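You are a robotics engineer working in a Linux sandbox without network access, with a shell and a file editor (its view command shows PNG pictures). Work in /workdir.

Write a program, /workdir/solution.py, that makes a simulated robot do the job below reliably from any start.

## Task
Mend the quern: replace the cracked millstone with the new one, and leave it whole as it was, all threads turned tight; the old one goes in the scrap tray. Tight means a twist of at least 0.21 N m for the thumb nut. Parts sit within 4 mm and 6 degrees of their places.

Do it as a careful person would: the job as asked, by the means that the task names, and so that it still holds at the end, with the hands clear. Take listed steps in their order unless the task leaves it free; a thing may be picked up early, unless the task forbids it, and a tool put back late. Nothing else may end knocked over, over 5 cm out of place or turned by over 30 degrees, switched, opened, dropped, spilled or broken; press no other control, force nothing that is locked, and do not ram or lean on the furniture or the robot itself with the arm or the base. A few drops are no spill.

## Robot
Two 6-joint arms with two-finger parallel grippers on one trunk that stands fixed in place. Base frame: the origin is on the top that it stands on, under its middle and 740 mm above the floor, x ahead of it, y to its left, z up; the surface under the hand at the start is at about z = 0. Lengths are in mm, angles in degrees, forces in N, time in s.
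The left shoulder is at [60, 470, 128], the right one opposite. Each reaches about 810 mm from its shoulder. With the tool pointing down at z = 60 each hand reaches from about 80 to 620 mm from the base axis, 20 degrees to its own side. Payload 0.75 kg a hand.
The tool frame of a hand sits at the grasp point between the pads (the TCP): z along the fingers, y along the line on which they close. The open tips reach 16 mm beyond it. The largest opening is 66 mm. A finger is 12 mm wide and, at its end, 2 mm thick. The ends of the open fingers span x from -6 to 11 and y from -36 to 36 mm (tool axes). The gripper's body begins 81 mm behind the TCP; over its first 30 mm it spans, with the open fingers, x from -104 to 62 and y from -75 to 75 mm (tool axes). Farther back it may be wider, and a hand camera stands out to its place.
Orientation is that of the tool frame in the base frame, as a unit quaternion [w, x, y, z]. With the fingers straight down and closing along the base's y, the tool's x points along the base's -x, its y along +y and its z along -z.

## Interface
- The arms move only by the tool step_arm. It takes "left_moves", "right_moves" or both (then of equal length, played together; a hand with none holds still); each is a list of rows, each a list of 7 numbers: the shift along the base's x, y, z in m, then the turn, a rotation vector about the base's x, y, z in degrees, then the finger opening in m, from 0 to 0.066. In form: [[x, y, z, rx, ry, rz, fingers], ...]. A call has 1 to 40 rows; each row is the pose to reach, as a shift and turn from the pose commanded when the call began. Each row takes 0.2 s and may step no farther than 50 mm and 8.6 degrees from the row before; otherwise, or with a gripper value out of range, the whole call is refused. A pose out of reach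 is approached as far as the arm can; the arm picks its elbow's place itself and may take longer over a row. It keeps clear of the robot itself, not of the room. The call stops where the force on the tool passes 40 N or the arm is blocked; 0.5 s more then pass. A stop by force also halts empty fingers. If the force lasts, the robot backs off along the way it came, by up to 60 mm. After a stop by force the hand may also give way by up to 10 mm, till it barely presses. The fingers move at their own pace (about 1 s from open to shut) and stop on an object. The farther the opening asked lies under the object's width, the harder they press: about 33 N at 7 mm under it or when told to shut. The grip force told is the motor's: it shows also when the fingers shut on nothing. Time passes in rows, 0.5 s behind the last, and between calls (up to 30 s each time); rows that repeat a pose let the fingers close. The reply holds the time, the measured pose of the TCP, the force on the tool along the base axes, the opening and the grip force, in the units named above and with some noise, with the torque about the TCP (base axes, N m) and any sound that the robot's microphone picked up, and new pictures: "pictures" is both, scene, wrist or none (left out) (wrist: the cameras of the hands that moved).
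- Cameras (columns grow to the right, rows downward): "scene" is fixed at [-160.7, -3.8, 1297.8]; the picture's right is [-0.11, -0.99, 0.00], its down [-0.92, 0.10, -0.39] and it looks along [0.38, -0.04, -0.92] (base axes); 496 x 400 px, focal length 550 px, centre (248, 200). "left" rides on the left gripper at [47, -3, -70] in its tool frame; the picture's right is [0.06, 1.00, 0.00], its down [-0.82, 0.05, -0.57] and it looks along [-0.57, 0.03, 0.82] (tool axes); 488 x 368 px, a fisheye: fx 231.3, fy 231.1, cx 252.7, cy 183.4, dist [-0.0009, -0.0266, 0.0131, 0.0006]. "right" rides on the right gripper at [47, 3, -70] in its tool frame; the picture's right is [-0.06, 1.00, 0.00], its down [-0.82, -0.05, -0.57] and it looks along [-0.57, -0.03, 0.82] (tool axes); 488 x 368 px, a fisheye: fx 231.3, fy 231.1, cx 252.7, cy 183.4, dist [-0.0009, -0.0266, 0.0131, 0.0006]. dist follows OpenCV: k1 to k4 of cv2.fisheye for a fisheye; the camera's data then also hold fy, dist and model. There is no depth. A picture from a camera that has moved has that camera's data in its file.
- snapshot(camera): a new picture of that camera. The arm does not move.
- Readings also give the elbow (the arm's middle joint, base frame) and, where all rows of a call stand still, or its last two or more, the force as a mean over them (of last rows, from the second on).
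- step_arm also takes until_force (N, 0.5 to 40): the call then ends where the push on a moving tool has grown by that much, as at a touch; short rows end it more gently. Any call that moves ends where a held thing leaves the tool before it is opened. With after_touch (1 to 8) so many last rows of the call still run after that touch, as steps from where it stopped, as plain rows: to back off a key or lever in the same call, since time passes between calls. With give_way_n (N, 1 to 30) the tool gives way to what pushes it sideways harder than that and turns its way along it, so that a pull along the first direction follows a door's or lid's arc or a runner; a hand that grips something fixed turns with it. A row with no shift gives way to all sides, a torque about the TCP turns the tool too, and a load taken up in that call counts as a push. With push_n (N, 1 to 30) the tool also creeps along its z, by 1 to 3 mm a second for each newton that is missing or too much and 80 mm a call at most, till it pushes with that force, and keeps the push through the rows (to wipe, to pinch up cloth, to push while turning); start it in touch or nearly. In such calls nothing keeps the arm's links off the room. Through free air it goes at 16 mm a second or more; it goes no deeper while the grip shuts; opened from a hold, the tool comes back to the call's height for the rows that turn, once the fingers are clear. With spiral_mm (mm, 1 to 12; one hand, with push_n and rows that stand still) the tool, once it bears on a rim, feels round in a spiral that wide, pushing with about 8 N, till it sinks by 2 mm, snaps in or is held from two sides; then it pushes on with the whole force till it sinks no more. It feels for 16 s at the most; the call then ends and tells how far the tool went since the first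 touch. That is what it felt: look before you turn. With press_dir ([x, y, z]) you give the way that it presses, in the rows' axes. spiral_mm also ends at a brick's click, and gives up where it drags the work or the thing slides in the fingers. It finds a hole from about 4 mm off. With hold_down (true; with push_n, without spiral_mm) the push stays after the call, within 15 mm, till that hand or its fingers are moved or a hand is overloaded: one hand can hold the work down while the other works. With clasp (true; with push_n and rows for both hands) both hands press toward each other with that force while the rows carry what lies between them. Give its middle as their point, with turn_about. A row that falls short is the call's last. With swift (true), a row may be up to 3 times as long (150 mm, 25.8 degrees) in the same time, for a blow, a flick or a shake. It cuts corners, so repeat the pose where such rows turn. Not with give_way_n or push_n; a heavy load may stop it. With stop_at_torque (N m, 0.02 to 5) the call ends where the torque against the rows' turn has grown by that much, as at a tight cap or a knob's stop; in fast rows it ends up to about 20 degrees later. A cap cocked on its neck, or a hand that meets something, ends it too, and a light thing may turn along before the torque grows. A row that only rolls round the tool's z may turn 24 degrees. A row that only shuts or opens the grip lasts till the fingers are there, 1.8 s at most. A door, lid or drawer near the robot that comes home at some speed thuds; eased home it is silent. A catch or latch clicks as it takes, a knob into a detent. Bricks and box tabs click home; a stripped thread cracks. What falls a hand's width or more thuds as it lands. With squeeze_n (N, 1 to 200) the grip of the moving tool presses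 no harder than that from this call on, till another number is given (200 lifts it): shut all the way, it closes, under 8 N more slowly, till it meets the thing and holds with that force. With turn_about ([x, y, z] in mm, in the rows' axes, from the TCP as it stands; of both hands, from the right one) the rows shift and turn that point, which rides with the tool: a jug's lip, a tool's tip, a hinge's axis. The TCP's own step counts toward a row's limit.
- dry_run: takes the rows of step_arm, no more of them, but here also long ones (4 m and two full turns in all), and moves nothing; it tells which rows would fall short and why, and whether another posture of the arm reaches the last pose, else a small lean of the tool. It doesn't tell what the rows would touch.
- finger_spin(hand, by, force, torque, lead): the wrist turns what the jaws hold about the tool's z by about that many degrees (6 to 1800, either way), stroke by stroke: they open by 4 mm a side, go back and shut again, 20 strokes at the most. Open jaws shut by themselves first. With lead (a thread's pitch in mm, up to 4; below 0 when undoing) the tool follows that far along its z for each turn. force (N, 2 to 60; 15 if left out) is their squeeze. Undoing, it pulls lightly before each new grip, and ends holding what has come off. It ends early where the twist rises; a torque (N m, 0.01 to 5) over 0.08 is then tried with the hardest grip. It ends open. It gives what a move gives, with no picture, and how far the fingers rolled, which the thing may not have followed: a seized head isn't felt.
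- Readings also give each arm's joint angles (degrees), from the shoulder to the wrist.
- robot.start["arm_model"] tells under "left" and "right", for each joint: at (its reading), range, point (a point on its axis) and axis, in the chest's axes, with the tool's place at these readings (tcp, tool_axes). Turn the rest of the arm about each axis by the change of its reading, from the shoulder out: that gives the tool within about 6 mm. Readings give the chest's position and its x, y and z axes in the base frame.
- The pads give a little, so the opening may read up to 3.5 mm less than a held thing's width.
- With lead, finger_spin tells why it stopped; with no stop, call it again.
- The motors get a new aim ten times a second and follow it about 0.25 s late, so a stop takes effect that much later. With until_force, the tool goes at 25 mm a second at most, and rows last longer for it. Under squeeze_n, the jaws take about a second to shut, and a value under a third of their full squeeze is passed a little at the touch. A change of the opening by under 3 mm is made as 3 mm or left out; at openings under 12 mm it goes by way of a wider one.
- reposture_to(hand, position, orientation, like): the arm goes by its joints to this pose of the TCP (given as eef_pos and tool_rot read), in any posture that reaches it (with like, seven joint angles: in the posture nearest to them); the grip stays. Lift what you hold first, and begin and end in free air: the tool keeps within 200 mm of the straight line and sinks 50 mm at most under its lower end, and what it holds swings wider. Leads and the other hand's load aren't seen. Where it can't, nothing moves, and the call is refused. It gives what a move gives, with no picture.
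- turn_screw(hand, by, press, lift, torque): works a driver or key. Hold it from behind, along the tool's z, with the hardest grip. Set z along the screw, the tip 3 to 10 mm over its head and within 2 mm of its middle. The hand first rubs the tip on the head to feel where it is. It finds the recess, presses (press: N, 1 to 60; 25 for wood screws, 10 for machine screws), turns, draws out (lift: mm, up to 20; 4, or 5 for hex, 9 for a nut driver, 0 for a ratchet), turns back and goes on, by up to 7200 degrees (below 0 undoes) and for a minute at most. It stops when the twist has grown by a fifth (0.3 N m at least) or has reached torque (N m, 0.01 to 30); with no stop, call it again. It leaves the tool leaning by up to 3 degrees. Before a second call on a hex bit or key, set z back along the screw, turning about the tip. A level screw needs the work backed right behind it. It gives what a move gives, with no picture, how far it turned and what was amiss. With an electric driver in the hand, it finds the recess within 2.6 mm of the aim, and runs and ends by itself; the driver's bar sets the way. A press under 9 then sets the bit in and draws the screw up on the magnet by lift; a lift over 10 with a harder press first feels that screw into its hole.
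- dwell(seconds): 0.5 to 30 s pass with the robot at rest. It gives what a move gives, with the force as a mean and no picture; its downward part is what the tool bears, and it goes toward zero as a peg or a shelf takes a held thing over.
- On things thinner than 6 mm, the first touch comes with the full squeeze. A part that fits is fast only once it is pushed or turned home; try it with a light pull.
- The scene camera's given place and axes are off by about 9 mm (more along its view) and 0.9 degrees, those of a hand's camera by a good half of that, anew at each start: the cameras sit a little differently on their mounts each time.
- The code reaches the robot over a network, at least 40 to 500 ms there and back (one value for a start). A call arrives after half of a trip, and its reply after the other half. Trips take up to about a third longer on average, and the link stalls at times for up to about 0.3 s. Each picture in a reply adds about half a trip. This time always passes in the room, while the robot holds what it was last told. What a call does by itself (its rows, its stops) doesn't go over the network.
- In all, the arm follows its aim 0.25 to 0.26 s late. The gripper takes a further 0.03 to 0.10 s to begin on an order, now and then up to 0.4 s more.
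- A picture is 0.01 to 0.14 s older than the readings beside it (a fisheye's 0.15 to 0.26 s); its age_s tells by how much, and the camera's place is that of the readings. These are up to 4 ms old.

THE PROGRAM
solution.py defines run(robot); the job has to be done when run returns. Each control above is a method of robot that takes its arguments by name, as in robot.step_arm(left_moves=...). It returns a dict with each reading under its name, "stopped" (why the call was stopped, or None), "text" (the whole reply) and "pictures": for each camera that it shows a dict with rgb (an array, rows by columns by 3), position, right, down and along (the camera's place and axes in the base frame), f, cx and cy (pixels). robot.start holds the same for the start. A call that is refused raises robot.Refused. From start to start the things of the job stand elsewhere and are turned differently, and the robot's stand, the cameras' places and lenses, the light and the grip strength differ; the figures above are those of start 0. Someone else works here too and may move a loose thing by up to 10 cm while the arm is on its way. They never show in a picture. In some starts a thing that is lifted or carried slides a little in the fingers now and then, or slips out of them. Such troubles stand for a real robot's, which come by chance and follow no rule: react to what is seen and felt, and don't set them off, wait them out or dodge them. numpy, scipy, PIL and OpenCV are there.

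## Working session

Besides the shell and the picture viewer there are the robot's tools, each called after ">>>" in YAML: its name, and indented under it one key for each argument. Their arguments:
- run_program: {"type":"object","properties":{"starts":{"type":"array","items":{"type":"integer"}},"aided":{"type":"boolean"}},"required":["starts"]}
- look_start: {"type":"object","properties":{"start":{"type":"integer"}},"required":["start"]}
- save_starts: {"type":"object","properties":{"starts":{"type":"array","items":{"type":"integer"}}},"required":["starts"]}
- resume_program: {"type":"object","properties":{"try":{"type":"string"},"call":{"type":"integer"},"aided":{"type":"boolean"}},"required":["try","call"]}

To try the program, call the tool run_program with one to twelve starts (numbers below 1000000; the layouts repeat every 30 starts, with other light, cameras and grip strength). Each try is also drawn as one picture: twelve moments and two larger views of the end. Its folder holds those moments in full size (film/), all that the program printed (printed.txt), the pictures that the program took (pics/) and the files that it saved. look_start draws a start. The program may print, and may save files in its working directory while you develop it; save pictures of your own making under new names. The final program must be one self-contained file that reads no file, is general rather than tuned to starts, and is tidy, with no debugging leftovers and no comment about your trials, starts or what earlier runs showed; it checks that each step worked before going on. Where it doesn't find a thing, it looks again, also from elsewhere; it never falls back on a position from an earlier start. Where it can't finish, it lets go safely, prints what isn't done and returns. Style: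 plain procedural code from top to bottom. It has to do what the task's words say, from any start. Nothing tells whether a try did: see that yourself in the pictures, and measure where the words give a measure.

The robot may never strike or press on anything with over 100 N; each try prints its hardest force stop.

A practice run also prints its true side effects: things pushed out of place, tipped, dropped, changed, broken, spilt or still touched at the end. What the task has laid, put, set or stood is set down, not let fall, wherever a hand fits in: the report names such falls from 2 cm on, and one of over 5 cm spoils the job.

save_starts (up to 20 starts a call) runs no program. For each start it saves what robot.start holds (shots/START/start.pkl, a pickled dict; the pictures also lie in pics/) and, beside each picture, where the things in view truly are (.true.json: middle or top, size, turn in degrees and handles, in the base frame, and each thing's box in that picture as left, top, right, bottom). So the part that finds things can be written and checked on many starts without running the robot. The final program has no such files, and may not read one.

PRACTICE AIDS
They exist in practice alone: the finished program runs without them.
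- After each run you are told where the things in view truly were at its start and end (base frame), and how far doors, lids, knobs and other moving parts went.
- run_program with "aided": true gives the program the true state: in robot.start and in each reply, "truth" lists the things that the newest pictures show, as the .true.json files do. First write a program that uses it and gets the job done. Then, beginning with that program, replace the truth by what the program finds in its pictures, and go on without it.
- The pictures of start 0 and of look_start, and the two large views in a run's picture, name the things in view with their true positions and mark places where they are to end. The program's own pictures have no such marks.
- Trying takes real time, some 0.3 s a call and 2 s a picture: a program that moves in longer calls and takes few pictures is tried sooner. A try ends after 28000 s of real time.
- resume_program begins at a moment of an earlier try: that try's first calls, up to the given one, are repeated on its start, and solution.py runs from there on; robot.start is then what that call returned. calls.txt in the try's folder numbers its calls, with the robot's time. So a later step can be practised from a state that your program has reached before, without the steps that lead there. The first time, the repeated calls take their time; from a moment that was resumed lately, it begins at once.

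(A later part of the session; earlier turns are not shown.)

View /workdir/v/scenes1.png

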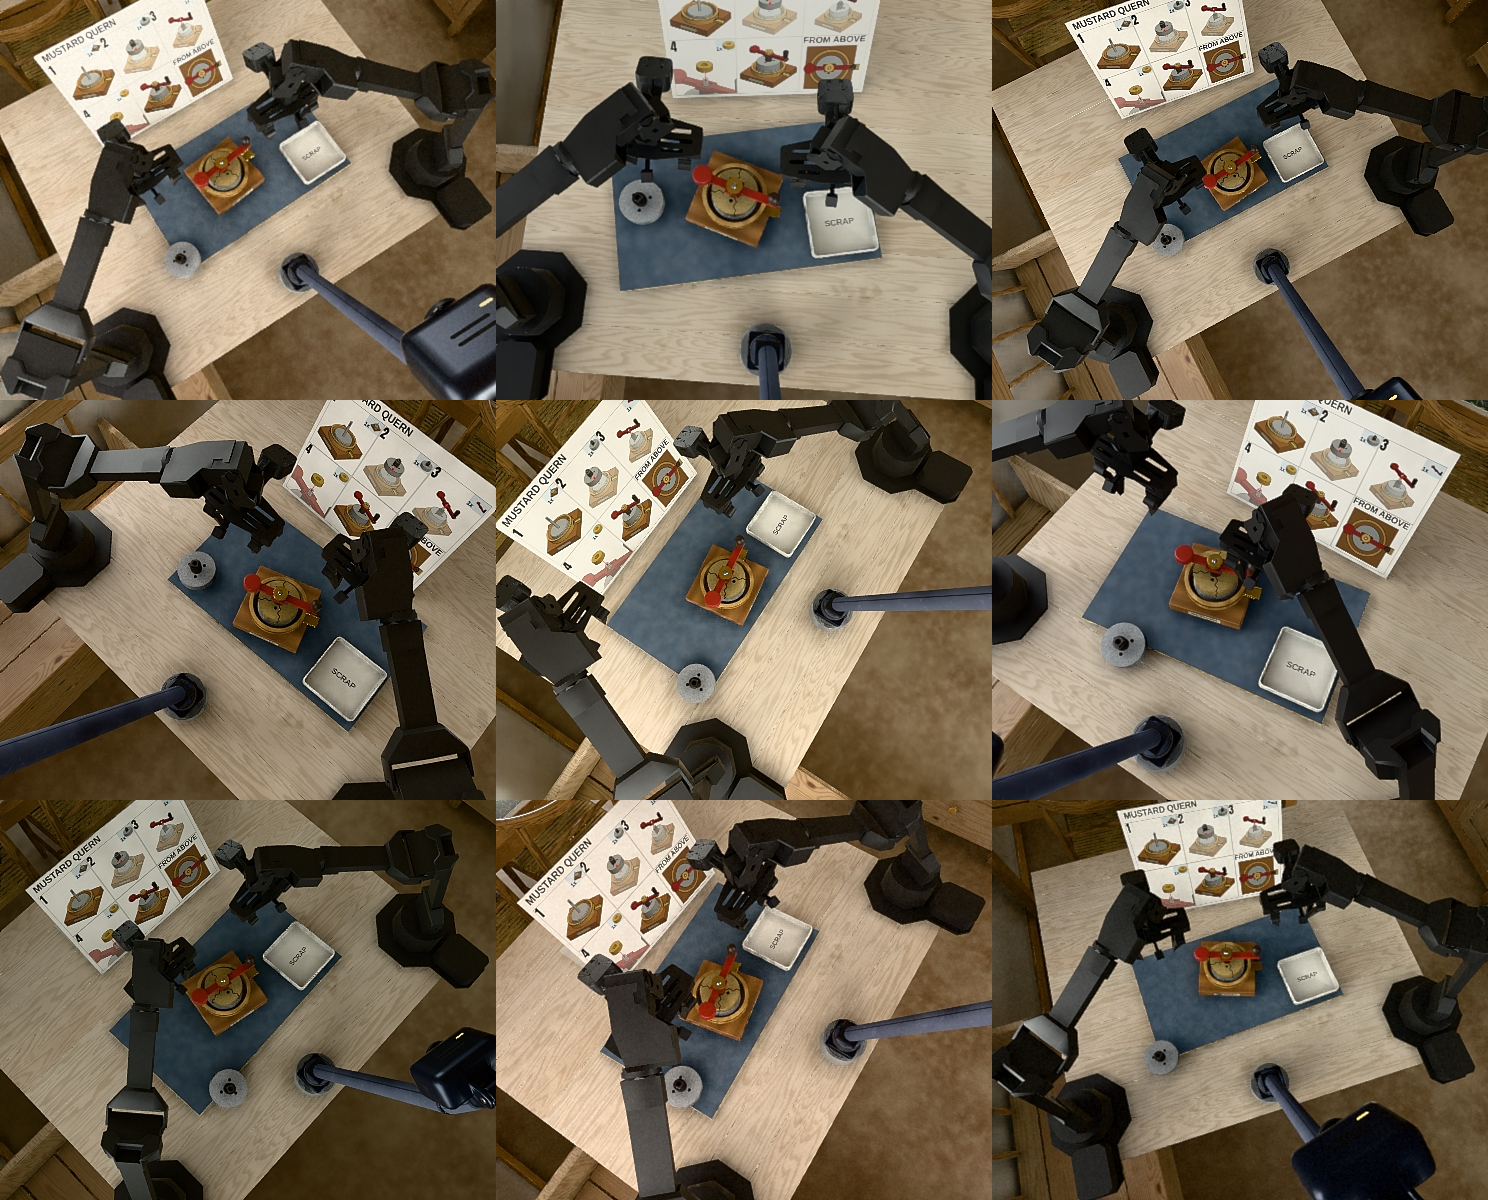

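```bash
cd /workdir; grep -o '"name": "millstone"[^}]*' shots/*/pics/000_scene.true.json | cut -c1-200; cat > solution.py <<'EOF'
import numpy as np, os
from scipy.spatial.transform import Rotation as Rot

DOWN = np.diag([-1.0, 1.0, -1.0])
def quat(q): return Rot.from_quat([q[1], q[2], q[3], q[0]]).as_matrix()
def rz(a): return Rot.from_euler('z', a, degrees=True).as_matrix()
def ry(a): return Rot.from_euler('y', a, degrees=True).as_matrix()

def run(robot):
    s = robot.start
    print(os.getcwd(), os.listdir('.'))
    T = {t['name']: t for t in s['truth']} if isinstance(s['truth'], list) else s['truth']
    print(s['truth'])
    cmd = {h: [np.array(s[h+'_eef_pos']), quat(s[h+'_tool_rot'])] for h in ('left', 'right')}
    def go(h, p, R, w=66, pics='wrist', hold=2):
        p0, R0 = cmd[h]
        d = np.array(p) - p0
        rv = Rot.from_matrix(R @ R0.T).as_rotvec(degrees=True)
        n = int(max(1, np.ceil(np.linalg.norm(d)/30), np.ceil(np.linalg.norm(rv)/7)))
        rows = [[*(d*k/n/1000), *(rv*k/n), w/1000] for k in range(1, n+1)]
        rows += [rows[-1]]*hold
        r = robot.step_arm(**{h+'_moves': [[float(x) for x in row] for row in rows]}, pictures=pics)
        cmd[h] = [np.array(p, float), R]
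        print('cmd', h, np.round(p, 1)); print(r['text'])
        return r
    nut = np.array(T['thumb nut']['centre']); new = np.array(T['millstone']['centre'])
    go('right', [300, -300, 270], DOWN, pics='none')
    go('left', [nut[0], nut[1], 270], DOWN)
    go('left', [nut[0], nut[1], 200], DOWN)
    go('left', [nut[0], nut[1], 160], DOWN)
    go('left', [nut[0], nut[1], 220], DOWN, pics='none')
    go('left', [nut[0]-70, nut[1], 200], ry(-20) @ DOWN)
    go('left', [nut[0]-70, nut[1], 150], ry(-20) @ DOWN)
    go('left', [nut[0]+130, nut[1], 230], ry(-30) @ DOWN)
    go('left', [nut[0]+130, nut[1]+80, 230], ry(-30) @ DOWN)
    go('left', [new[0], new[1], 200], DOWN)
    go('left', [new[0], new[1], 100], DOWN)
    go('left', [new[0]+40, new[1], 100], DOWN)
    go('left', [new[0]-30, new[1], 90], ry(-20) @ DOWN)
    go('left', [new[0]-30, new[1], 200], DOWN)
EOF
```

```text
shots/0/pics/000_scene.true.json:"name": "millstone", "centre": [303.0, 202.0, 40.0], "size": [90.0, 90.0, 58.0], "yaw": 93.0, "tilt": 0, "foot_top_z": [11.0, 69.0], "box": [133, 212, 171, 250]
shots/1/pics/000_scene.true.json:"name": "millstone", "centre": [151.0, 163.0, 40.0], "size": [90.0, 90.0, 58.0], "yaw": 151.0, "tilt": 0, "foot_top_z": [11.0, 69.0], "box": [177, 227, 213, 262]
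shots/10/pics/000_scene.true.json:"name": "millstone", "centre": [275.0, 271.0, 40.0], "size": [90.0, 90.0, 58.0], "yaw": 146.0, "tilt": 0, "foot_top_z": [11.0, 69.0], "box": [123, 180, 169, 225]
shots/11/pics/000_scene.true.json:"name": "millstone", "centre": [203.0, 223.0, 40.0], "size": [90.0, 90.0, 58.0], "yaw": 103.0, "tilt": 0, "foot_top_z": [11.0, 69.0], "box": [160, 224, 193, 256]
shots/12/pics/000_scene.true.json:"name": "millstone", "centre": [228.0, 187.0, 40.0], "size": [90.0, 90.0, 58.0], "yaw": -53.0, "tilt": 0, "foot_top_z": [11.0, 69.0], "box": [177, 151, 216, 190]
shots/13/pics/000_scene.true.json:"name": "millstone", "centre": [185.0, 324.0, 40.0], "size": [90.0, 90.0, 58.0], "yaw": 13.0, "tilt": 0, "foot_top_z": [11.0, 69.0], "box": [181, 264, 220, 303]
shots/14/pics/000_scene.true.json:"name": "millstone", "centre": [117.0, 173.0, 36.0], "size": [90.0, 90.0, 58.0], "yaw": 174.0, "tilt": 10, "foot_top_z": [-2.0, 75.0], "box": [109, 223, 156, 268]
shots/15/pics/000_scene.true.json:"name": "millstone", "centre": [127.0, 166.0, 38.0], "size": [90.0, 90.0, 58.0], "yaw": 159.0, "tilt": 12, "foot_top_z": [-3.0, 79.0], "box": [209, 269, 248, 308]
shots/16/pics/000_scene.true.json:"name": "millstone", "centre": [254.0, 285.0, 40.0], "size": [90.0, 90.0, 58.0], "yaw": -81.0, "tilt": 0, "foot_top_z": [11.0, 69.0], "box": [169, 266, 207, 308]
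shots/17/pics/000_scene.true.json:"name": "millstone", "centre": [147.0, 252.0, 40.0], "size": [90.0, 90.0, 58.0], "yaw": 46.0, "tilt": 0, "foot_top_z": [11.0, 69.0], "box": [152, 240, 187, 276]
shots/18/pics/000_scene.true.json:"name": "millstone", "centre": [213.0, 339.0, 36.0], "size": [90.0, 90.0, 58.0], "yaw": -118.0, "tilt": 9, "foot_top_z": [-3.0, 75.0], "box": [129, 243, 168, 281]
shots/19/pics/000_scene.true.json:"name": "millstone", "centre": [290.0, 180.0, 40.0], "size": [90.0, 90.0, 58.0], "yaw": -75.0, "tilt": 0, "foot_top_z": [11.0, 69.0], "box": [114, 181, 163, 229]
shots/2/pics/000_scene.true.json:"name": "millstone", "centre": [319.0, 292.0, 40.0], "size": [90.0, 90.0, 58.0], "yaw": -125.0, "tilt": 0, "foot_top_z": [11.0, 69.0], "box": [130, 245, 161, 284]
shots/3/pics/000_scene.true.json:"name": "millstone", "centre": [317.0, 202.0, 40.0], "size": [90.0, 90.0, 58.0], "yaw": 141.0, "tilt": 0, "foot_top_z": [11.0, 69.0], "box": [166, 146, 203, 184]
shots/4/pics/000_scene.true.json:"name": "millstone", "centre": [164.0, 147.0, 39.0], "size": [90.0, 90.0, 58.0], "yaw": -139.0, "tilt": 13, "foot_top_z": [-4.0, 81.0], "box": [173, 223, 207, 257]
shots/5/pics/000_scene.true.json:"name": "millstone", "centre": [177.0, 177.0, 40.0], "size": [90.0, 90.0, 58.0], "yaw": 9.0, "tilt": 0, "foot_top_z": [11.0, 69.0], "box": [137, 218, 177, 257]
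shots/6/pics/000_scene.true.json:"name": "millstone", "centre": [187.0, 289.0, 40.0], "size": [90.0, 90.0, 58.0], "yaw": -146.0, "tilt": 0, "foot_top_z": [11.0, 69.0], "box": [170, 265, 206, 301]
shots/7/pics/000_scene.true.json:"name": "millstone", "centre": [158.0, 163.0, 40.0], "size": [90.0, 90.0, 58.0], "yaw": -91.0, "tilt": 0, "foot_top_z": [11.0, 69.0], "box": [141, 168, 182, 208]
shots/8/pics/000_scene.true.json:"name": "millstone", "centre": [195.0, 199.0, 40.0], "size": [90.0, 90.0, 58.0], "yaw": -71.0, "tilt": 0, "foot_top_z": [11.0, 69.0], "box": [202, 225, 237, 259]
shots/9/pics/000_scene.true.json:"name": "millstone", "centre": [184.0, 237.0, 40.0], "size": [90.0, 90.0, 58.0], "yaw": 41.0, "tilt": 0, "foot_top_z": [11.0, 69.0], "box": [164, 242, 201, 278]
```

>>> run_program:
  starts: [0]
  aided: true

```text
start 0: the program ran to its end; ended at 26 s after 14 calls; force stops 0; side effects: none; picture: runs/003_start0/film.png
truly, at the start (base frame, mm): quern base middle [317.0, -12.0, 75.0], turned -48.0 degrees; millstone middle [303.0, 202.0, 40.0], turned 93.0 degrees; quern crank middle [312.0, -6.0, 140.0], turned -48.0 degrees; thumb nut middle [311.0, -5.0, 130.0], turned -48.0 degrees; cracked millstone middle [311.0, -5.0, 94.0], turned -48.0 degrees; scrap top [244.0, -213.0, 15.0], turned -88.0 degrees; scrap tray middle [244.0, -213.0, 22.0], turned -88.0 degrees; quern board middle [308.0, -18.0, 6.0], turned -88.0 degrees; quern leaflet middle [645.0, -22.0, 133.0], turned -77.0 degrees
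truly, at the end (base frame, mm): quern base middle [317.0, -12.0, 75.0], turned -48.0 degrees; millstone middle [303.0, 202.0, 40.0], turned 93.0 degrees; quern crank middle [312.0, -6.0, 140.0], turned -48.0 degrees; thumb nut middle [311.0, -5.0, 130.0], turned -48.0 degrees; cracked millstone middle [311.0, -5.0, 94.0], turned -48.0 degrees; scrap top [244.0, -213.0, 15.0], turned -88.0 degrees; scrap tray middle [244.0, -213.0, 22.0], turned -88.0 degrees; quern board middle [308.0, -18.0, 6.0], turned -88.0 degrees
39.7, 248.9, 101.7]
left_tool_rot: [0.0, 0.001, 1.0, -0.002]
left_wrist_force: [-3.0, 1.6, -0.2]
left_mean force: [-2.7, 2.1, -0.89]
left_torque: [-0.03, -0.08, -0.03]
left_grip_width: 66.0
left_grip_force: 0.0
left_joint angles: [38.2, 4.3, 0.0, 109.6, 0.2, 66.1, 38.0]
left_elbow: [123.9, 419.0, 422.9]
right_eef_pos: [298.8, -301.0, 272.8]
right_tool_rot: [-0.002, 0.0, 1.0, 0.001]
right_wrist_force: [1.8, 1.2, 0.8]
right_mean force: [1.46, 0.87, 0.36]
right_torque: [-0.03, 0.02, -0.03]
right_grip_width: 66.0
right_grip_force: 0.1
right_joint angles: [35.2, -12.1, 0.0, 94.7, 0.3, 97.6, 35.1]
right_elbow: [56.0, -473.1, 434.0]
left joints allow a turn about the tool's z of: [210.0, -130.0]
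chest position: [-0.2, -0.2, 127.9]
chest axes: [[1.0, 0.0, 0.0], [0.0, 1.0, 0.0], [0.0, 0.0, 1.0]]
cmd left [273. 202.  90.]
time: 23.8
left_eef_pos: [272.0, 247.8, 89.2]
left_tool_rot: [0.17, 0.001, 0.985, 0.001]
left_wrist_force: [2.5, -2.9, -0.9]
left_mean force: [1.63, -2.28, -0.62]
left_torque: [0.03, 0.04, 0.02]
left_grip_width: 66.0
left_grip_force: 0.0
left_joint angles: [56.9, -9.4, 0.0, 130.8, -21.6, 49.8, 69.4]
left_elbow: [65.0, 461.9, 434.0]
right_eef_pos: [298.7, -301.0, 272.8]
right_tool_rot: [-0.002, 0.0, 1.0, 0.001]
right_wrist_force: [0.7, 1.5, 0.5]
right_mean force: [1.29, 0.54, 0.15]
right_torque: [-0.06, 0.0, -0.03]
right_grip_width: 66.0
right_grip_force: 0.2
right_joint angles: [35.2, -12.1, 0.0, 94.7, 0.3, 97.5, 35.1]
right_elbow: [56.0, -473.1, 434.0]
left joints allow a turn about the tool's z of: [240.0, -100.0]
chest position: [-0.2, -0.2, 127.9]
chest axes: [[1.0, 0.0, 0.0], [0.0, 1.0, 0.0], [0.0, 0.0, 1.0]]
cmd left [273. 202. 200.]
time: 25.7
left_eef_pos: [271.0, 246.9, 199.8]
left_tool_rot: [0.001, -0.001, 1.0, 0.002]
left_wrist_force: [-2.6, 2.1, -1.1]
left_mean force: [-2.12, 2.34, -0.91]
left_torque: [-0.06, -0.09, 0.01]
left_grip_width: 66.0
left_grip_force: 0.2
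left_joint angles: [46.7, -9.5, 0.0, 106.0, -0.2, 83.6, 46.8]
left_elbow: [66.0, 463.0, 433.8]
right_eef_pos: [298.7, -301.0, 272.9]
right_tool_rot: [-0.002, 0.0, 1.0, 0.001]
right_wrist_force: [1.3, 1.7, 0.7]
right_mean force: [1.1, 0.54, 0.3]
right_torque: [0.0, 0.03, 0.01]
right_grip_width: 66.0
right_grip_force: 0.2
right_joint angles: [35.2, -12.1, 0.0, 94.7, 0.3, 97.5, 35.1]
right_elbow: [56.0, -473.1, 434.0]
left joints allow a turn about the tool's z of: [220.0, -120.0]
chest position: [-0.2, -0.2, 127.9]
chest axes: [[1.0, 0.0, 0.0], [0.0, 1.0, 0.0], [0.0, 0.0, 1.0]]
```

```bash
cd /workdir; ls runs/003_start0 runs/003_start0/*/; cat runs/003_start0/calls.txt | cut -c1-200; grep -v "^right\|^chest\|elbow\|grip_" runs/003_start0/printed.txt | cut -c1-400
```

```text
runs/003_start0:
calls.txt
film
film.png
pics
printed.txt
solution.py

runs/003_start0/film/:
00_0s.png
01_0s.png
02_6s.png
03_6s.png
04_12s.png
05_12s.png
06_19s.png
07_19s.png
08_24s.png
09_24s.png
10_26s.png
11_26s.png

runs/003_start0/pics/:
000_left.json
000_left.png
000_right.json
000_right.png
000_scene.json
000_scene.png
002_left.json
002_left.png
003_left.json
003_left.png
005_left.json
005_left.png
007_left.json
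007_left.png
008_left.json
008_left.png
010_left.json
010_left.png
011_left.json
011_left.png
012_left.json
012_left.png
014_left.json
014_left.png
015_left.json
015_left.png
016_left.json
016_left.png
018_left.json
018_left.png
1 2.2 s step_arm
2 3.9 s step_arm
3 5.6 s step_arm
4 7.1 s step_arm
5 8.6 s step_arm
6 10.3 s step_arm
7 11.7 s step_arm
8 14.4 s step_arm
9 16.1 s step_arm
10 18.7 s step_arm
11 20.6 s step_arm
12 22.1 s step_arm
13 23.8 s step_arm
14 25.7 s step_arm
/workdir/runs/003_start0 ['.link', 'solution.py', 'printed.txt', 'pics']
[{'name': 'quern base', 'centre': [317.0, -12.0, 75.0], 'size': [175.0, 156.0, 128.0], 'yaw': -48.0, 'tilt': 0, 'foot_top_z': [11.0, 139.0]}, {'name': 'millstone', 'centre': [303.0, 202.0, 40.0], 'size': [90.0, 90.0, 58.0], 'yaw': 93.0, 'tilt': 0, 'foot_top_z': [11.0, 69.0]}, {'name': 'quern crank', 'centre': [312.0, -6.0, 140.0], 'size': [170.0, 38.0, 49.0], 'yaw': -48.0, 'tilt': 0, 'foot_top_z':
cmd right [ 300 -300  270]
time: 2.2
left_eef_pos: [315.1, 158.3, 266.6]
left_tool_rot: [-0.006, 0.003, 1.0, 0.007]
left_wrist_force: [-1.3, 2.1, -1.8]
left_mean force: [-1.56, 1.74, -1.79]
left_torque: [-0.08, -0.08, 0.0]
left_joint angles: [50.6, 10.1, 0.0, 69.7, 0.1, 101.3, 50.3]
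cmd left [311.  -5. 270.]
time: 3.9
left_eef_pos: [311.2, 38.0, 267.5]
left_tool_rot: [-0.002, 0.004, 1.0, 0.004]
left_wrist_force: [-2.0, 2.3, -0.8]
left_torque: [-0.1, -0.01, -0.06]
left_joint angles: [59.8, 42.4, 0.0, 15.8, 0.0, 122.2, 59.4]
left hand out of reach, approached as far as the arm can: row 5 (row 5: joint 5 at its end (1 is at the shoulder); short by 17.0 mm and 0.0 degrees)
left joints allow a turn about the tool's z of: [230.0, -110.0]
cmd left [311.  -5. 200.]
time: 5.6
left_eef_pos: [310.8, 38.7, 186.7]
left_tool_rot: [-0.006, 0.002, 1.0, 0.01]
left_wrist_force: [4.1, -7.1, 2.4]
left_mean force: [4.12, -7.2, 1.38]
left_torque: [0.08, 0.08, -0.02]
left_joint angles: [59.8, 31.1, 0.0, 52.8, 0.0, 97.6, 59.6]
left joints allow a turn about the tool's z of: [230.0, -110.0]
cmd left [311.  -5. 160.]
time: 7.1
left_eef_pos: [311.0, 39.1, 148.5]
left_tool_rot: [-0.006, 0.002, 1.0, 0.01]
left_wrist_force: [3.9, -6.5, 0.9]
left_mean force: [3.47, -6.49, 0.6]
left_torque: [0.1, 0.08, -0.01]
left_joint angles: [59.8, 30.5, 0.0, 61.0, 0.0, 89.9, 59.6]
left joints allow a turn about the tool's z of: [230.0, -110.0]
cmd left [311.  -5. 220.]
time: 8.6
left_eef_pos: [309.8, 40.3, 218.7]
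left_tool_rot: [-0.001, 0.002, 1.0, 0.002]
left_wrist_force: [-3.2, 5.3, -2.2]
left_mean force: [-3.37, 5.09, -1.98]
left_torque: [-0.09, -0.01, 0.02]
left_joint angles: [59.8, 30.7, 0.0, 47.2, 0.0, 102.3, 59.6]
left joints allow a turn about the tool's z of: [230.0, -110.0]
cmd left [241.  -5. 200.]
time: 10.3
left_eef_pos: [241.5, 38.9, 190.8]
left_tool_rot: [0.171, 0.002, 0.985, 0.011]
left_wrist_force: [1.6, -6.1, 1.5]
left_mean force: [1.42, -5.38, 0.85]
left_torque: [0.08, 0.08, 0.01]
left_joint angles: [75.3, 18.3, 0.0, 74.7, -19.4, 83.6, 76.6]
left joints allow a turn about the tool's z of: [250.0, -90.0]
cmd left [241.  -5. 150.]
time: 11.7
left_eef_pos: [241.3, 39.4, 151.6]
left_tool_rot: [0.174, 0.001, 0.985, 0.001]
left_wrist_force: [0.7, -1.3, 1.6]
left_mean force: [0.46, -1.51, 1.33]
left_torque: [0.1, 0.08, 0.02]
left_joint angles: [75.3, 18.2, 0.0, 82.4, -20.0, 75.1, 79.6]
left joints allow a turn about the tool's z of: [250.0, -90.0]
cmd left [441.  -5. 230.]
time: 14.4
left_eef_pos: [440.6, 40.6, 226.1]
left_tool_rot: [0.256, 0.001, 0.967, 0.001]
left_wrist_force: [-4.3, 6.5, -3.1]
left_mean force: [-3.72, 5.82, -2.7]
left_torque: [-0.13, -0.1, -0.01]
left_joint angles: [56.7, 34.6, 0.0, 44.1, -24.5, 84.5, 55.3]
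left joints allow a turn about the tool's z of: [230.0, -120.0]
cmd left [441.  75. 230.]
time: 16.1
left_eef_pos: [442.8, 118.0, 218.6]
left_tool_rot: [0.25, 0.002, 0.968, 0.007]
left_wrist_force: [3.4, -5.4, 1.0]
left_mean force: [4.0, -4.72, 1.34]
left_torque: [0.08, 0.04, 0.07]
left_joint angles: [51.1, 19.3, 0.0, 70.4, -23.7, 73.2, 54.3]
left joints allow a turn about the tool's z of: [230.0, -120.0]
cmd left [303. 202. 200.]
time: 18.7
left_eef_pos: [303.5, 245.7, 197.7]
left_tool_rot: [-0.003, 0.001, 1.0, 0.002]
left_wrist_force: [3.6, -3.0, 0.5]
left_mean force: [2.7, -2.74, 0.81]
left_torque: [0.05, -0.01, 0.01]
left_joint angles: [42.6, -4.8, 0.0, 101.4, 0.1, 83.8, 42.4]
left joints allow a turn about the tool's z of: [210.0, -130.0]
cmd left [303. 202. 100.]
time: 20.6
left_eef_pos: [302.8, 246.7, 105.7]
left_tool_rot: [0.003, 0.0, 1.0, -0.004]
left_wrist_force: [0.0, -0.2, 1.3]
left_mean force: [0.22, -0.43, 1.44]
left_torque: [0.03, 0.03, 0.0]
left_joint angles: [42.5, -0.9, 0.0, 115.2, 0.1, 65.2, 42.4]
left joints allow a turn about the tool's z of: [210.0, -130.0]
cmd left [343. 202. 100.]
time: 22.1
left_eef_pos: [339.7, 248.9, 101.7]
left_tool_rot: [0.0, 0.001, 1.0, -0.002]
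left_wrist_force: [-3.0, 1.6, -0.2]
left_mean force: [-2.7, 2.1, -0.89]
left_torque: [-0.03, -0.08, -0.03]
left_joint angles: [38.2, 4.3, 0.0, 109.6, 0.2, 66.1, 38.0]
left joints allow a turn about the tool's z of: [210.0, -130.0]
cmd left [273. 202.  90.]
time: 23.8
left_eef_pos: [272.0, 247.8, 89.2]
left_tool_rot: [0.17, 0.001, 0.985, 0.001]
left_wrist_force: [2.5, -2.9, -0.9]
left_mean force: [1.63, -2.28, -0.62]
left_torque: [0.03, 0.04, 0.02]
left_joint angles: [56.9, -9.4, 0.0, 130.8, -21.6, 49.8, 69.4]
left joints allow a turn about the tool's z of: [240.0, -100.0]
cmd left [273. 202. 200.]
time: 25.7
left_eef_pos: [271.0, 246.9, 199.8]
left_tool_rot: [0.001, -0.001, 1.0, 0.002]
left_wrist_force: [-2.6, 2.1, -1.1]
left_mean force: [-2.12, 2.34, -0.91]
left_torque: [-0.06, -0.09, 0.01]
left_joint angles: [46.7, -9.5, 0.0, 106.0, -0.2, 83.6, 46.8]
left joints allow a turn about the tool's z of: [220.0, -120.0]
```

View /workdir/runs/003_start0/film.png

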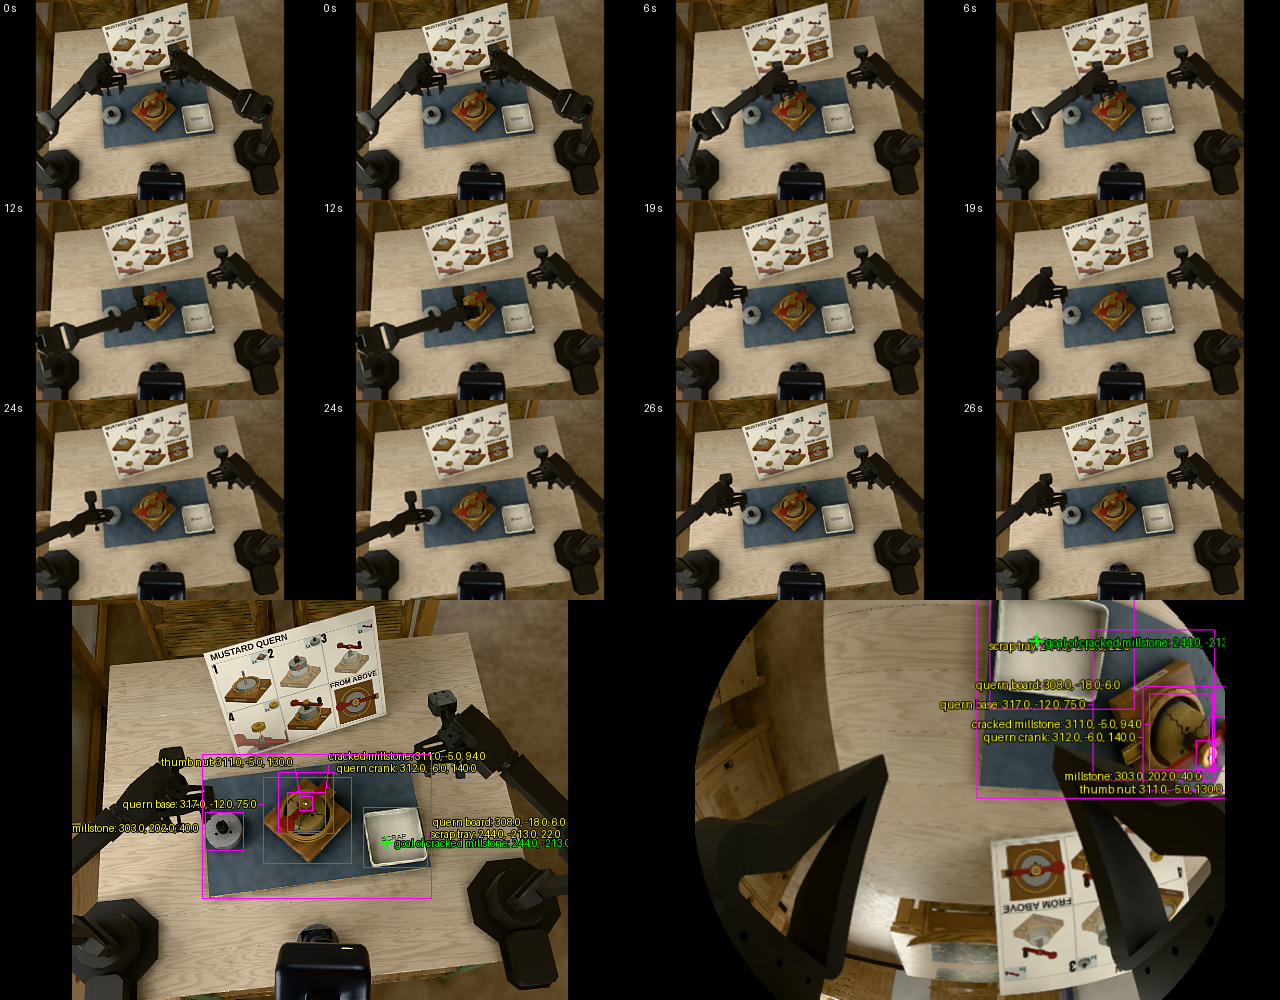

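```bash
cd /workdir; cat > mont.py <<'EOF'
import sys,cv2,numpy as np,glob
def mont(files,out,cols=3,scale=1.0,crop=None,label=True):
    ims=[]
    for f in files:
        im=cv2.imread(f)
        if crop: im=im[crop[1]:crop[3],crop[0]:crop[2]]
        im=cv2.resize(im,None,fx=scale,fy=scale,interpolation=cv2.INTER_CUBIC)
        if label: cv2.putText(im,'/'.join(f.split('/')[-3:]).replace('/pics','').replace('.png',''),(4,14),0,0.45,(0,255,255),1)
        ims.append(im)
    h=max(i.shape[0] for i in ims); w=max(i.shape[1] for i in ims)
    ims=[cv2.copyMakeBorder(i,0,h-i.shape[0],0,w-i.shape[1],0) for i in ims]
    while len(ims)%cols: ims.append(np.zeros_like(ims[0]))
    cv2.imwrite(out,np.vstack([np.hstack(ims[i:i+cols]) for i in range(0,len(ims),cols)]))
if __name__=='__main__':
    import argparse
    a=argparse.ArgumentParser(); a.add_argument('f',nargs='+'); a.add_argument('-o',default='v/a.png'); a.add_argument('-c',type=int,default=3); a.add_argument('-s',type=float,default=1); a.add_argument('-x',type=int,nargs=4)
    a=a.parse_args(); mont(a.f,a.o,a.c,a.s,a.x)
EOF
python3 mont.py runs/003_start0/pics/0{03,05,07,08,10,11,14,15,16}_left.png
```

```text
(no output)
```

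View /workdir/v/a.png

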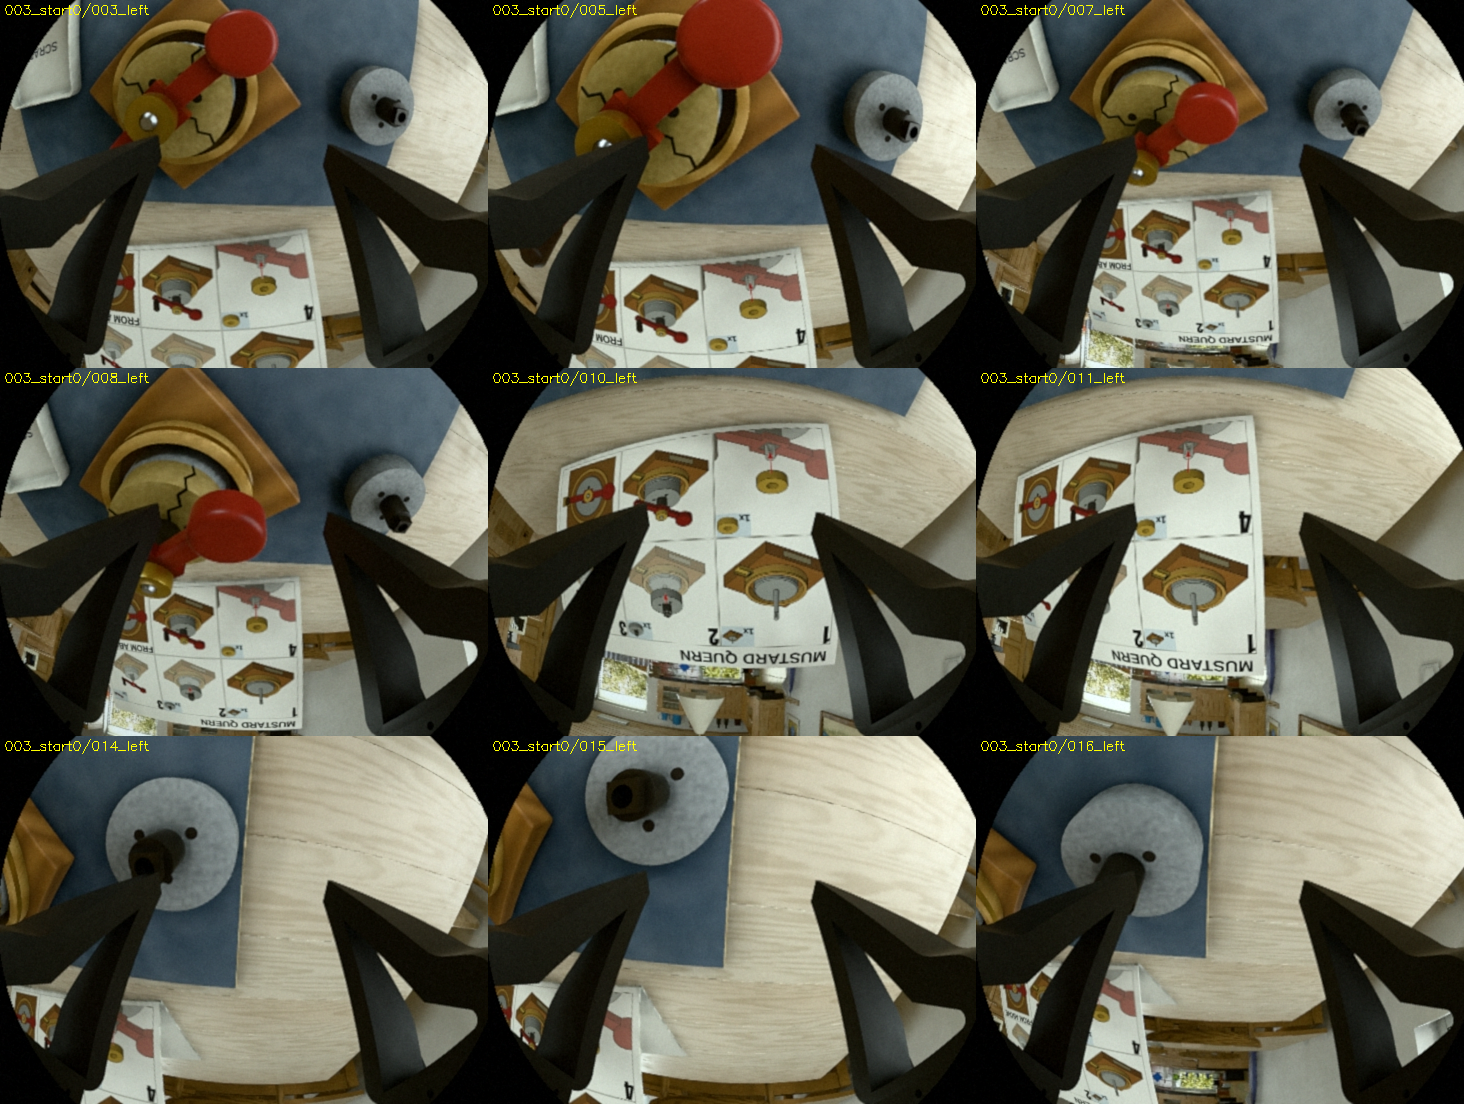

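```bash
cd /workdir; python3 -c "
import cv2,numpy as np
def c(n,x,y,w,s,g=1.0):
    im=cv2.imread(f'runs/003_start0/pics/{n}_left.png')[y:y+w,x:x+w]
    im=(255*(im/255.)**g).astype(np.uint8)
    return cv2.resize(im,(s,s),interpolation=cv2.INTER_CUBIC)
a=np.hstack([c('015',90,0,150,600,.5),c('014',95,35,150,600,.5)])
b=np.hstack([c('005',60,40,150,600,.6),c('008',100,100,150,600,.6)])
cv2.imwrite('v/a.png',np.vstack([a,b]))
im=cv2.imread('runs/003_start0/pics/010_left.png')[50:300,60:360][::-1,::-1]
cv2.imwrite('v/b.png',cv2.resize(im,None,fx=4,fy=4,interpolation=cv2.INTER_CUBIC))
"
```

```text
(no output)
```

View /workdir/v/a.png

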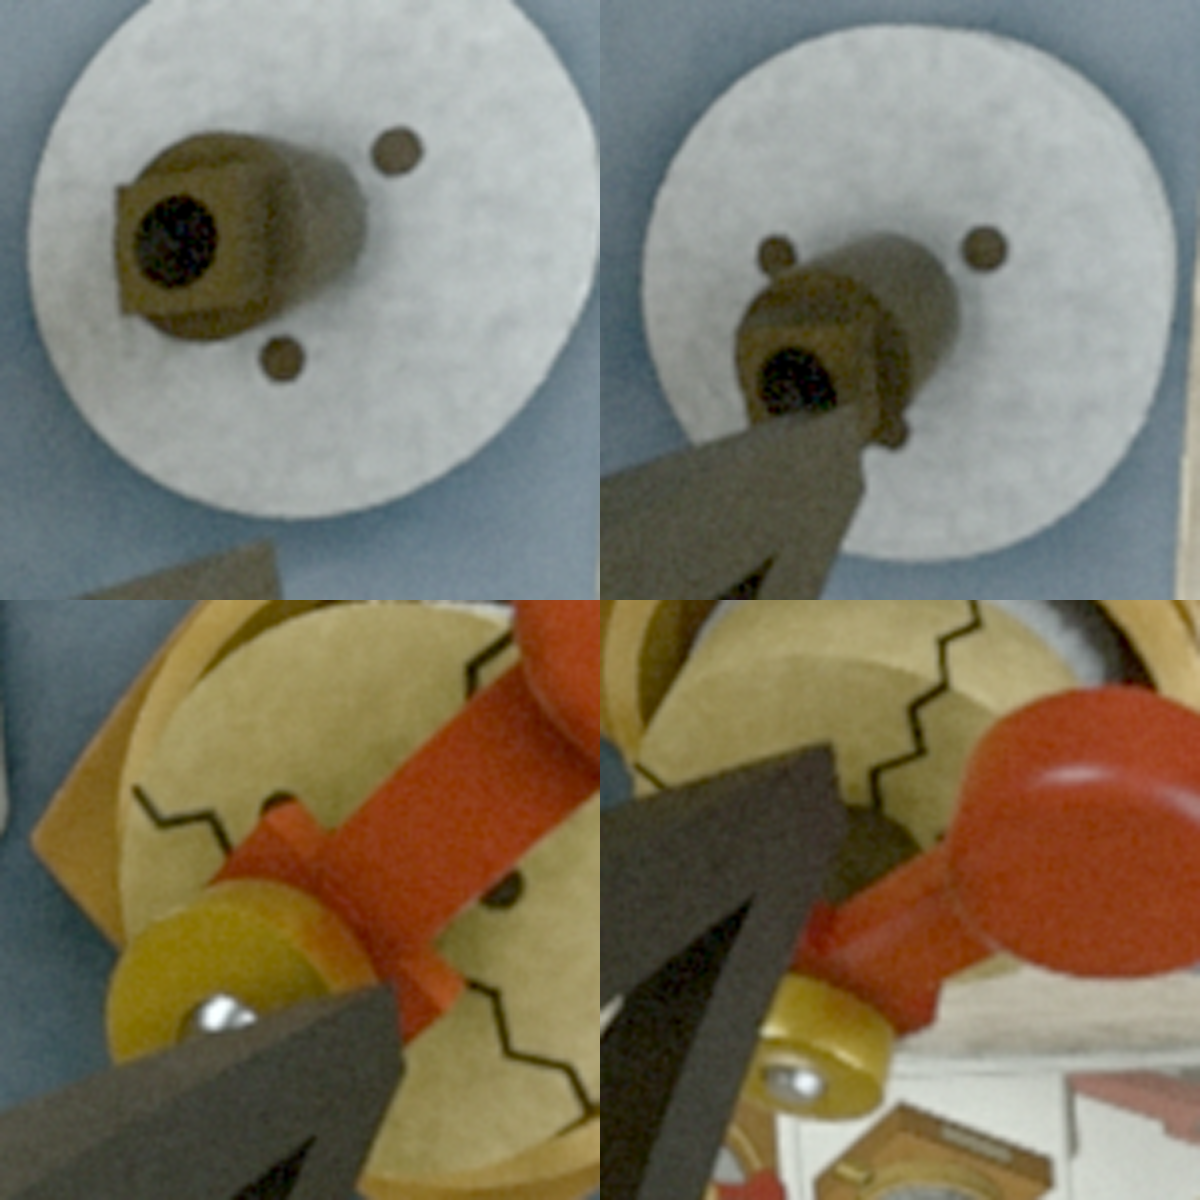

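View /workdir/v/b.png

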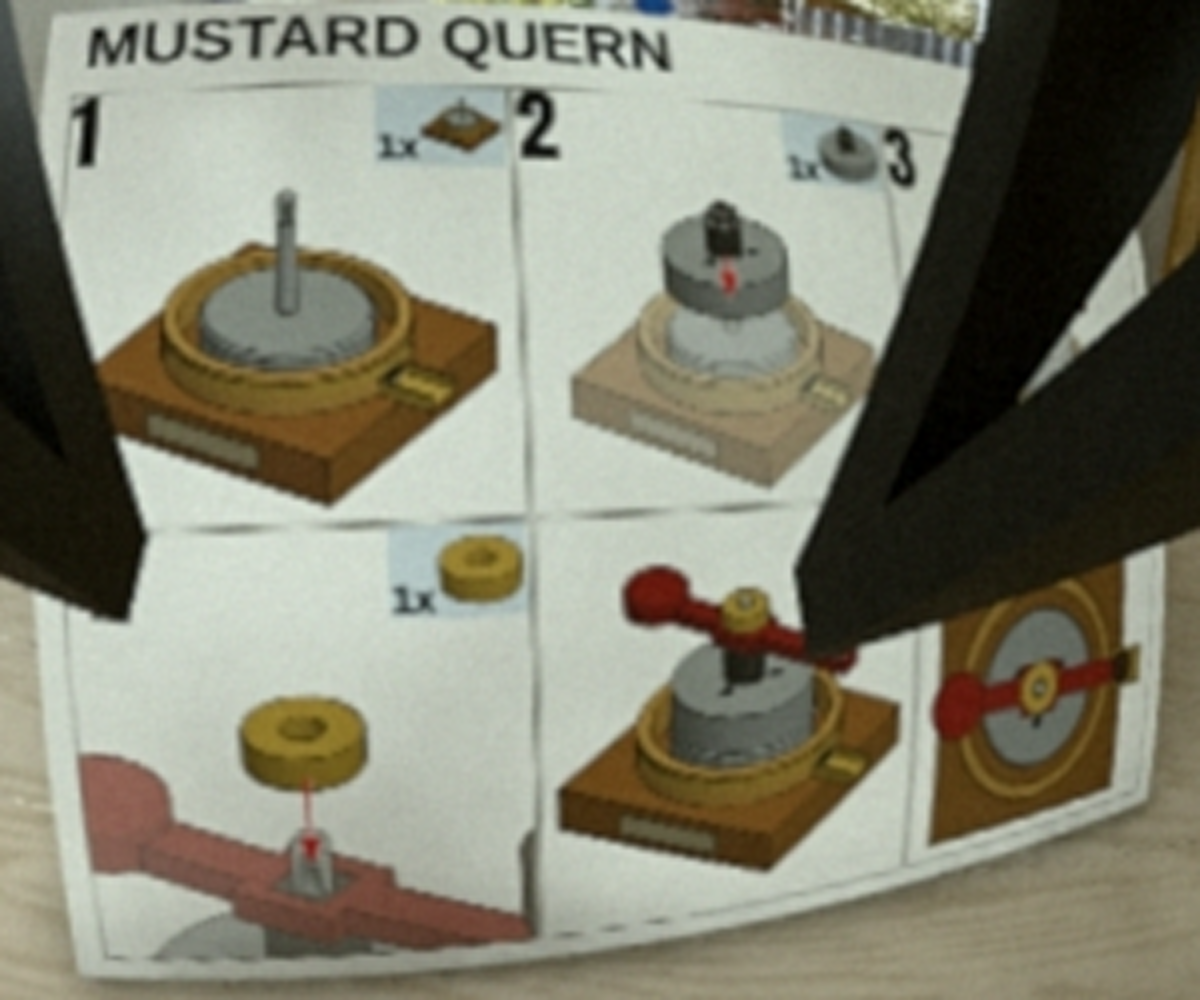

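```bash
cd /workdir; cat > dev.py <<'EOF'
import numpy as np, pickle
from scipy.spatial.transform import Rotation as Rot
np.set_printoptions(precision=1, suppress=True, linewidth=160)
DOWN = np.diag([-1.0, 1.0, -1.0])
SH = {'left': np.array([60., 470, 128]), 'right': np.array([60., -470, 128])}
def quat(q): return Rot.from_quat([q[1], q[2], q[3], q[0]]).as_matrix()
def rz(a): return Rot.from_euler('z', a, degrees=True).as_matrix()
def ry(a): return Rot.from_euler('y', a, degrees=True).as_matrix()
def rx(a): return Rot.from_euler('x', a, degrees=True).as_matrix()
def rv(R): return Rot.from_matrix(R).as_rotvec(degrees=True)
def head(h, p): return np.degrees(np.arctan2(p[1]-SH[h][1], p[0]-SH[h][0]))
class D:
    def __init__(s, robot):
        s.robot = robot; s.r = robot.start; s.log = []
        s.cmd = {h: [np.array(s.r[h+'_eef_pos']), quat(s.r[h+'_tool_rot'])] for h in SH}
        s.w = {h: s.r[h+'_grip_width'] for h in SH}
        s.T = {}
        s.note(s.r, 'start')
    def note(s, r, tag=''):
        s.r = r
        for t in r.get('truth') or []: s.T[t['name']] = t
        s.log.append((tag, {k: v for k, v in r.items()}, {h: [c.copy() for c in s.cmd[h]] for h in SH}))
    def save(s): pickle.dump(s.log, open('log.pkl', 'wb'))
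    def pose(s, h): return np.array(s.r[h+'_eef_pos']), quat(s.r[h+'_tool_rot'])
    def show(s, h, tag=''):
        p, R = s.pose(h); r = s.r
        print(tag, h, 't', r['time'], 'cmd', s.cmd[h][0], 'err', p-s.cmd[h][0], rv(R@s.cmd[h][1].T), 'F', r.get(h+'_mean force', r[h+'_wrist_force']), 'T', r[h+'_torque'], 'w', r[h+'_grip_width'], r[h+'_grip_force'], r['stopped'] or '')
        for l in r['text'].split('\n'):
            k = l.split(':')[0]
            if not (k.startswith(('time', 'chest', 'left_', 'right_')) or 'joints allow' in k): print('    #', l)
    def go(s, h, p=None, R=None, w=None, pics='none', hold=2, step=25, tag='', **kw):
        p0, R0 = s.cmd[h]
        p = p0 if p is None else np.array(p, float); R = R0 if R is None else R
        if w is not None: s.w[h] = w
        d = p - p0; v = rv(R @ R0.T)
        n = int(max(1, np.ceil(np.linalg.norm(d)/step), np.ceil(np.linalg.norm(v)/7)))
        rows = [[*(d*k/n/1000), *(v*k/n), min(s.w[h], 66)/1000] for k in range(1, n+1)]
        rows += [rows[-1]]*hold
        r = s.robot.step_arm(**{h+'_moves': [[float(x) for x in row] for row in rows]}, pictures=pics, **kw)
        s.cmd[h] = [p, R]; s.note(r, tag); s.show(h, tag)
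        if r['stopped'] or 'out of reach' in r['text']: s.cmd[h] = list(s.pose(h))
        return r
EOF
cat > solution.py <<'EOF'
import sys; sys.path.insert(0, '/workdir')
from dev import *
def run(robot):
    d = D(robot)
    nut = np.array(d.T['thumb nut']['centre'])
    d.go('left', [250, 300, 270])
    h = 'right'
    R = rz(head(h, nut)) @ DOWN
    u = np.array([np.cos(np.radians(head(h, nut))), np.sin(np.radians(head(h, nut))), 0])
    p = np.array([nut[0], nut[1], 190.])
    d.go(h, p - 60*u + [0, 0, 30], R, pics='wrist')
    d.go(h, p, R, pics='wrist', step=10)
    for ax in range(3):
        for k in [1, 2, 3, 4, 6, 8, 7, 6, 5, 4, 2, 0, -2, -4, 0]:
            q = p.copy(); q[ax] += k
            d.go(h, q, hold=0, tag='ax%d' % ax)
    d.go(h, p, hold=10, tag='wait')
    d.save()
EOF
```

```text
(no output)
```

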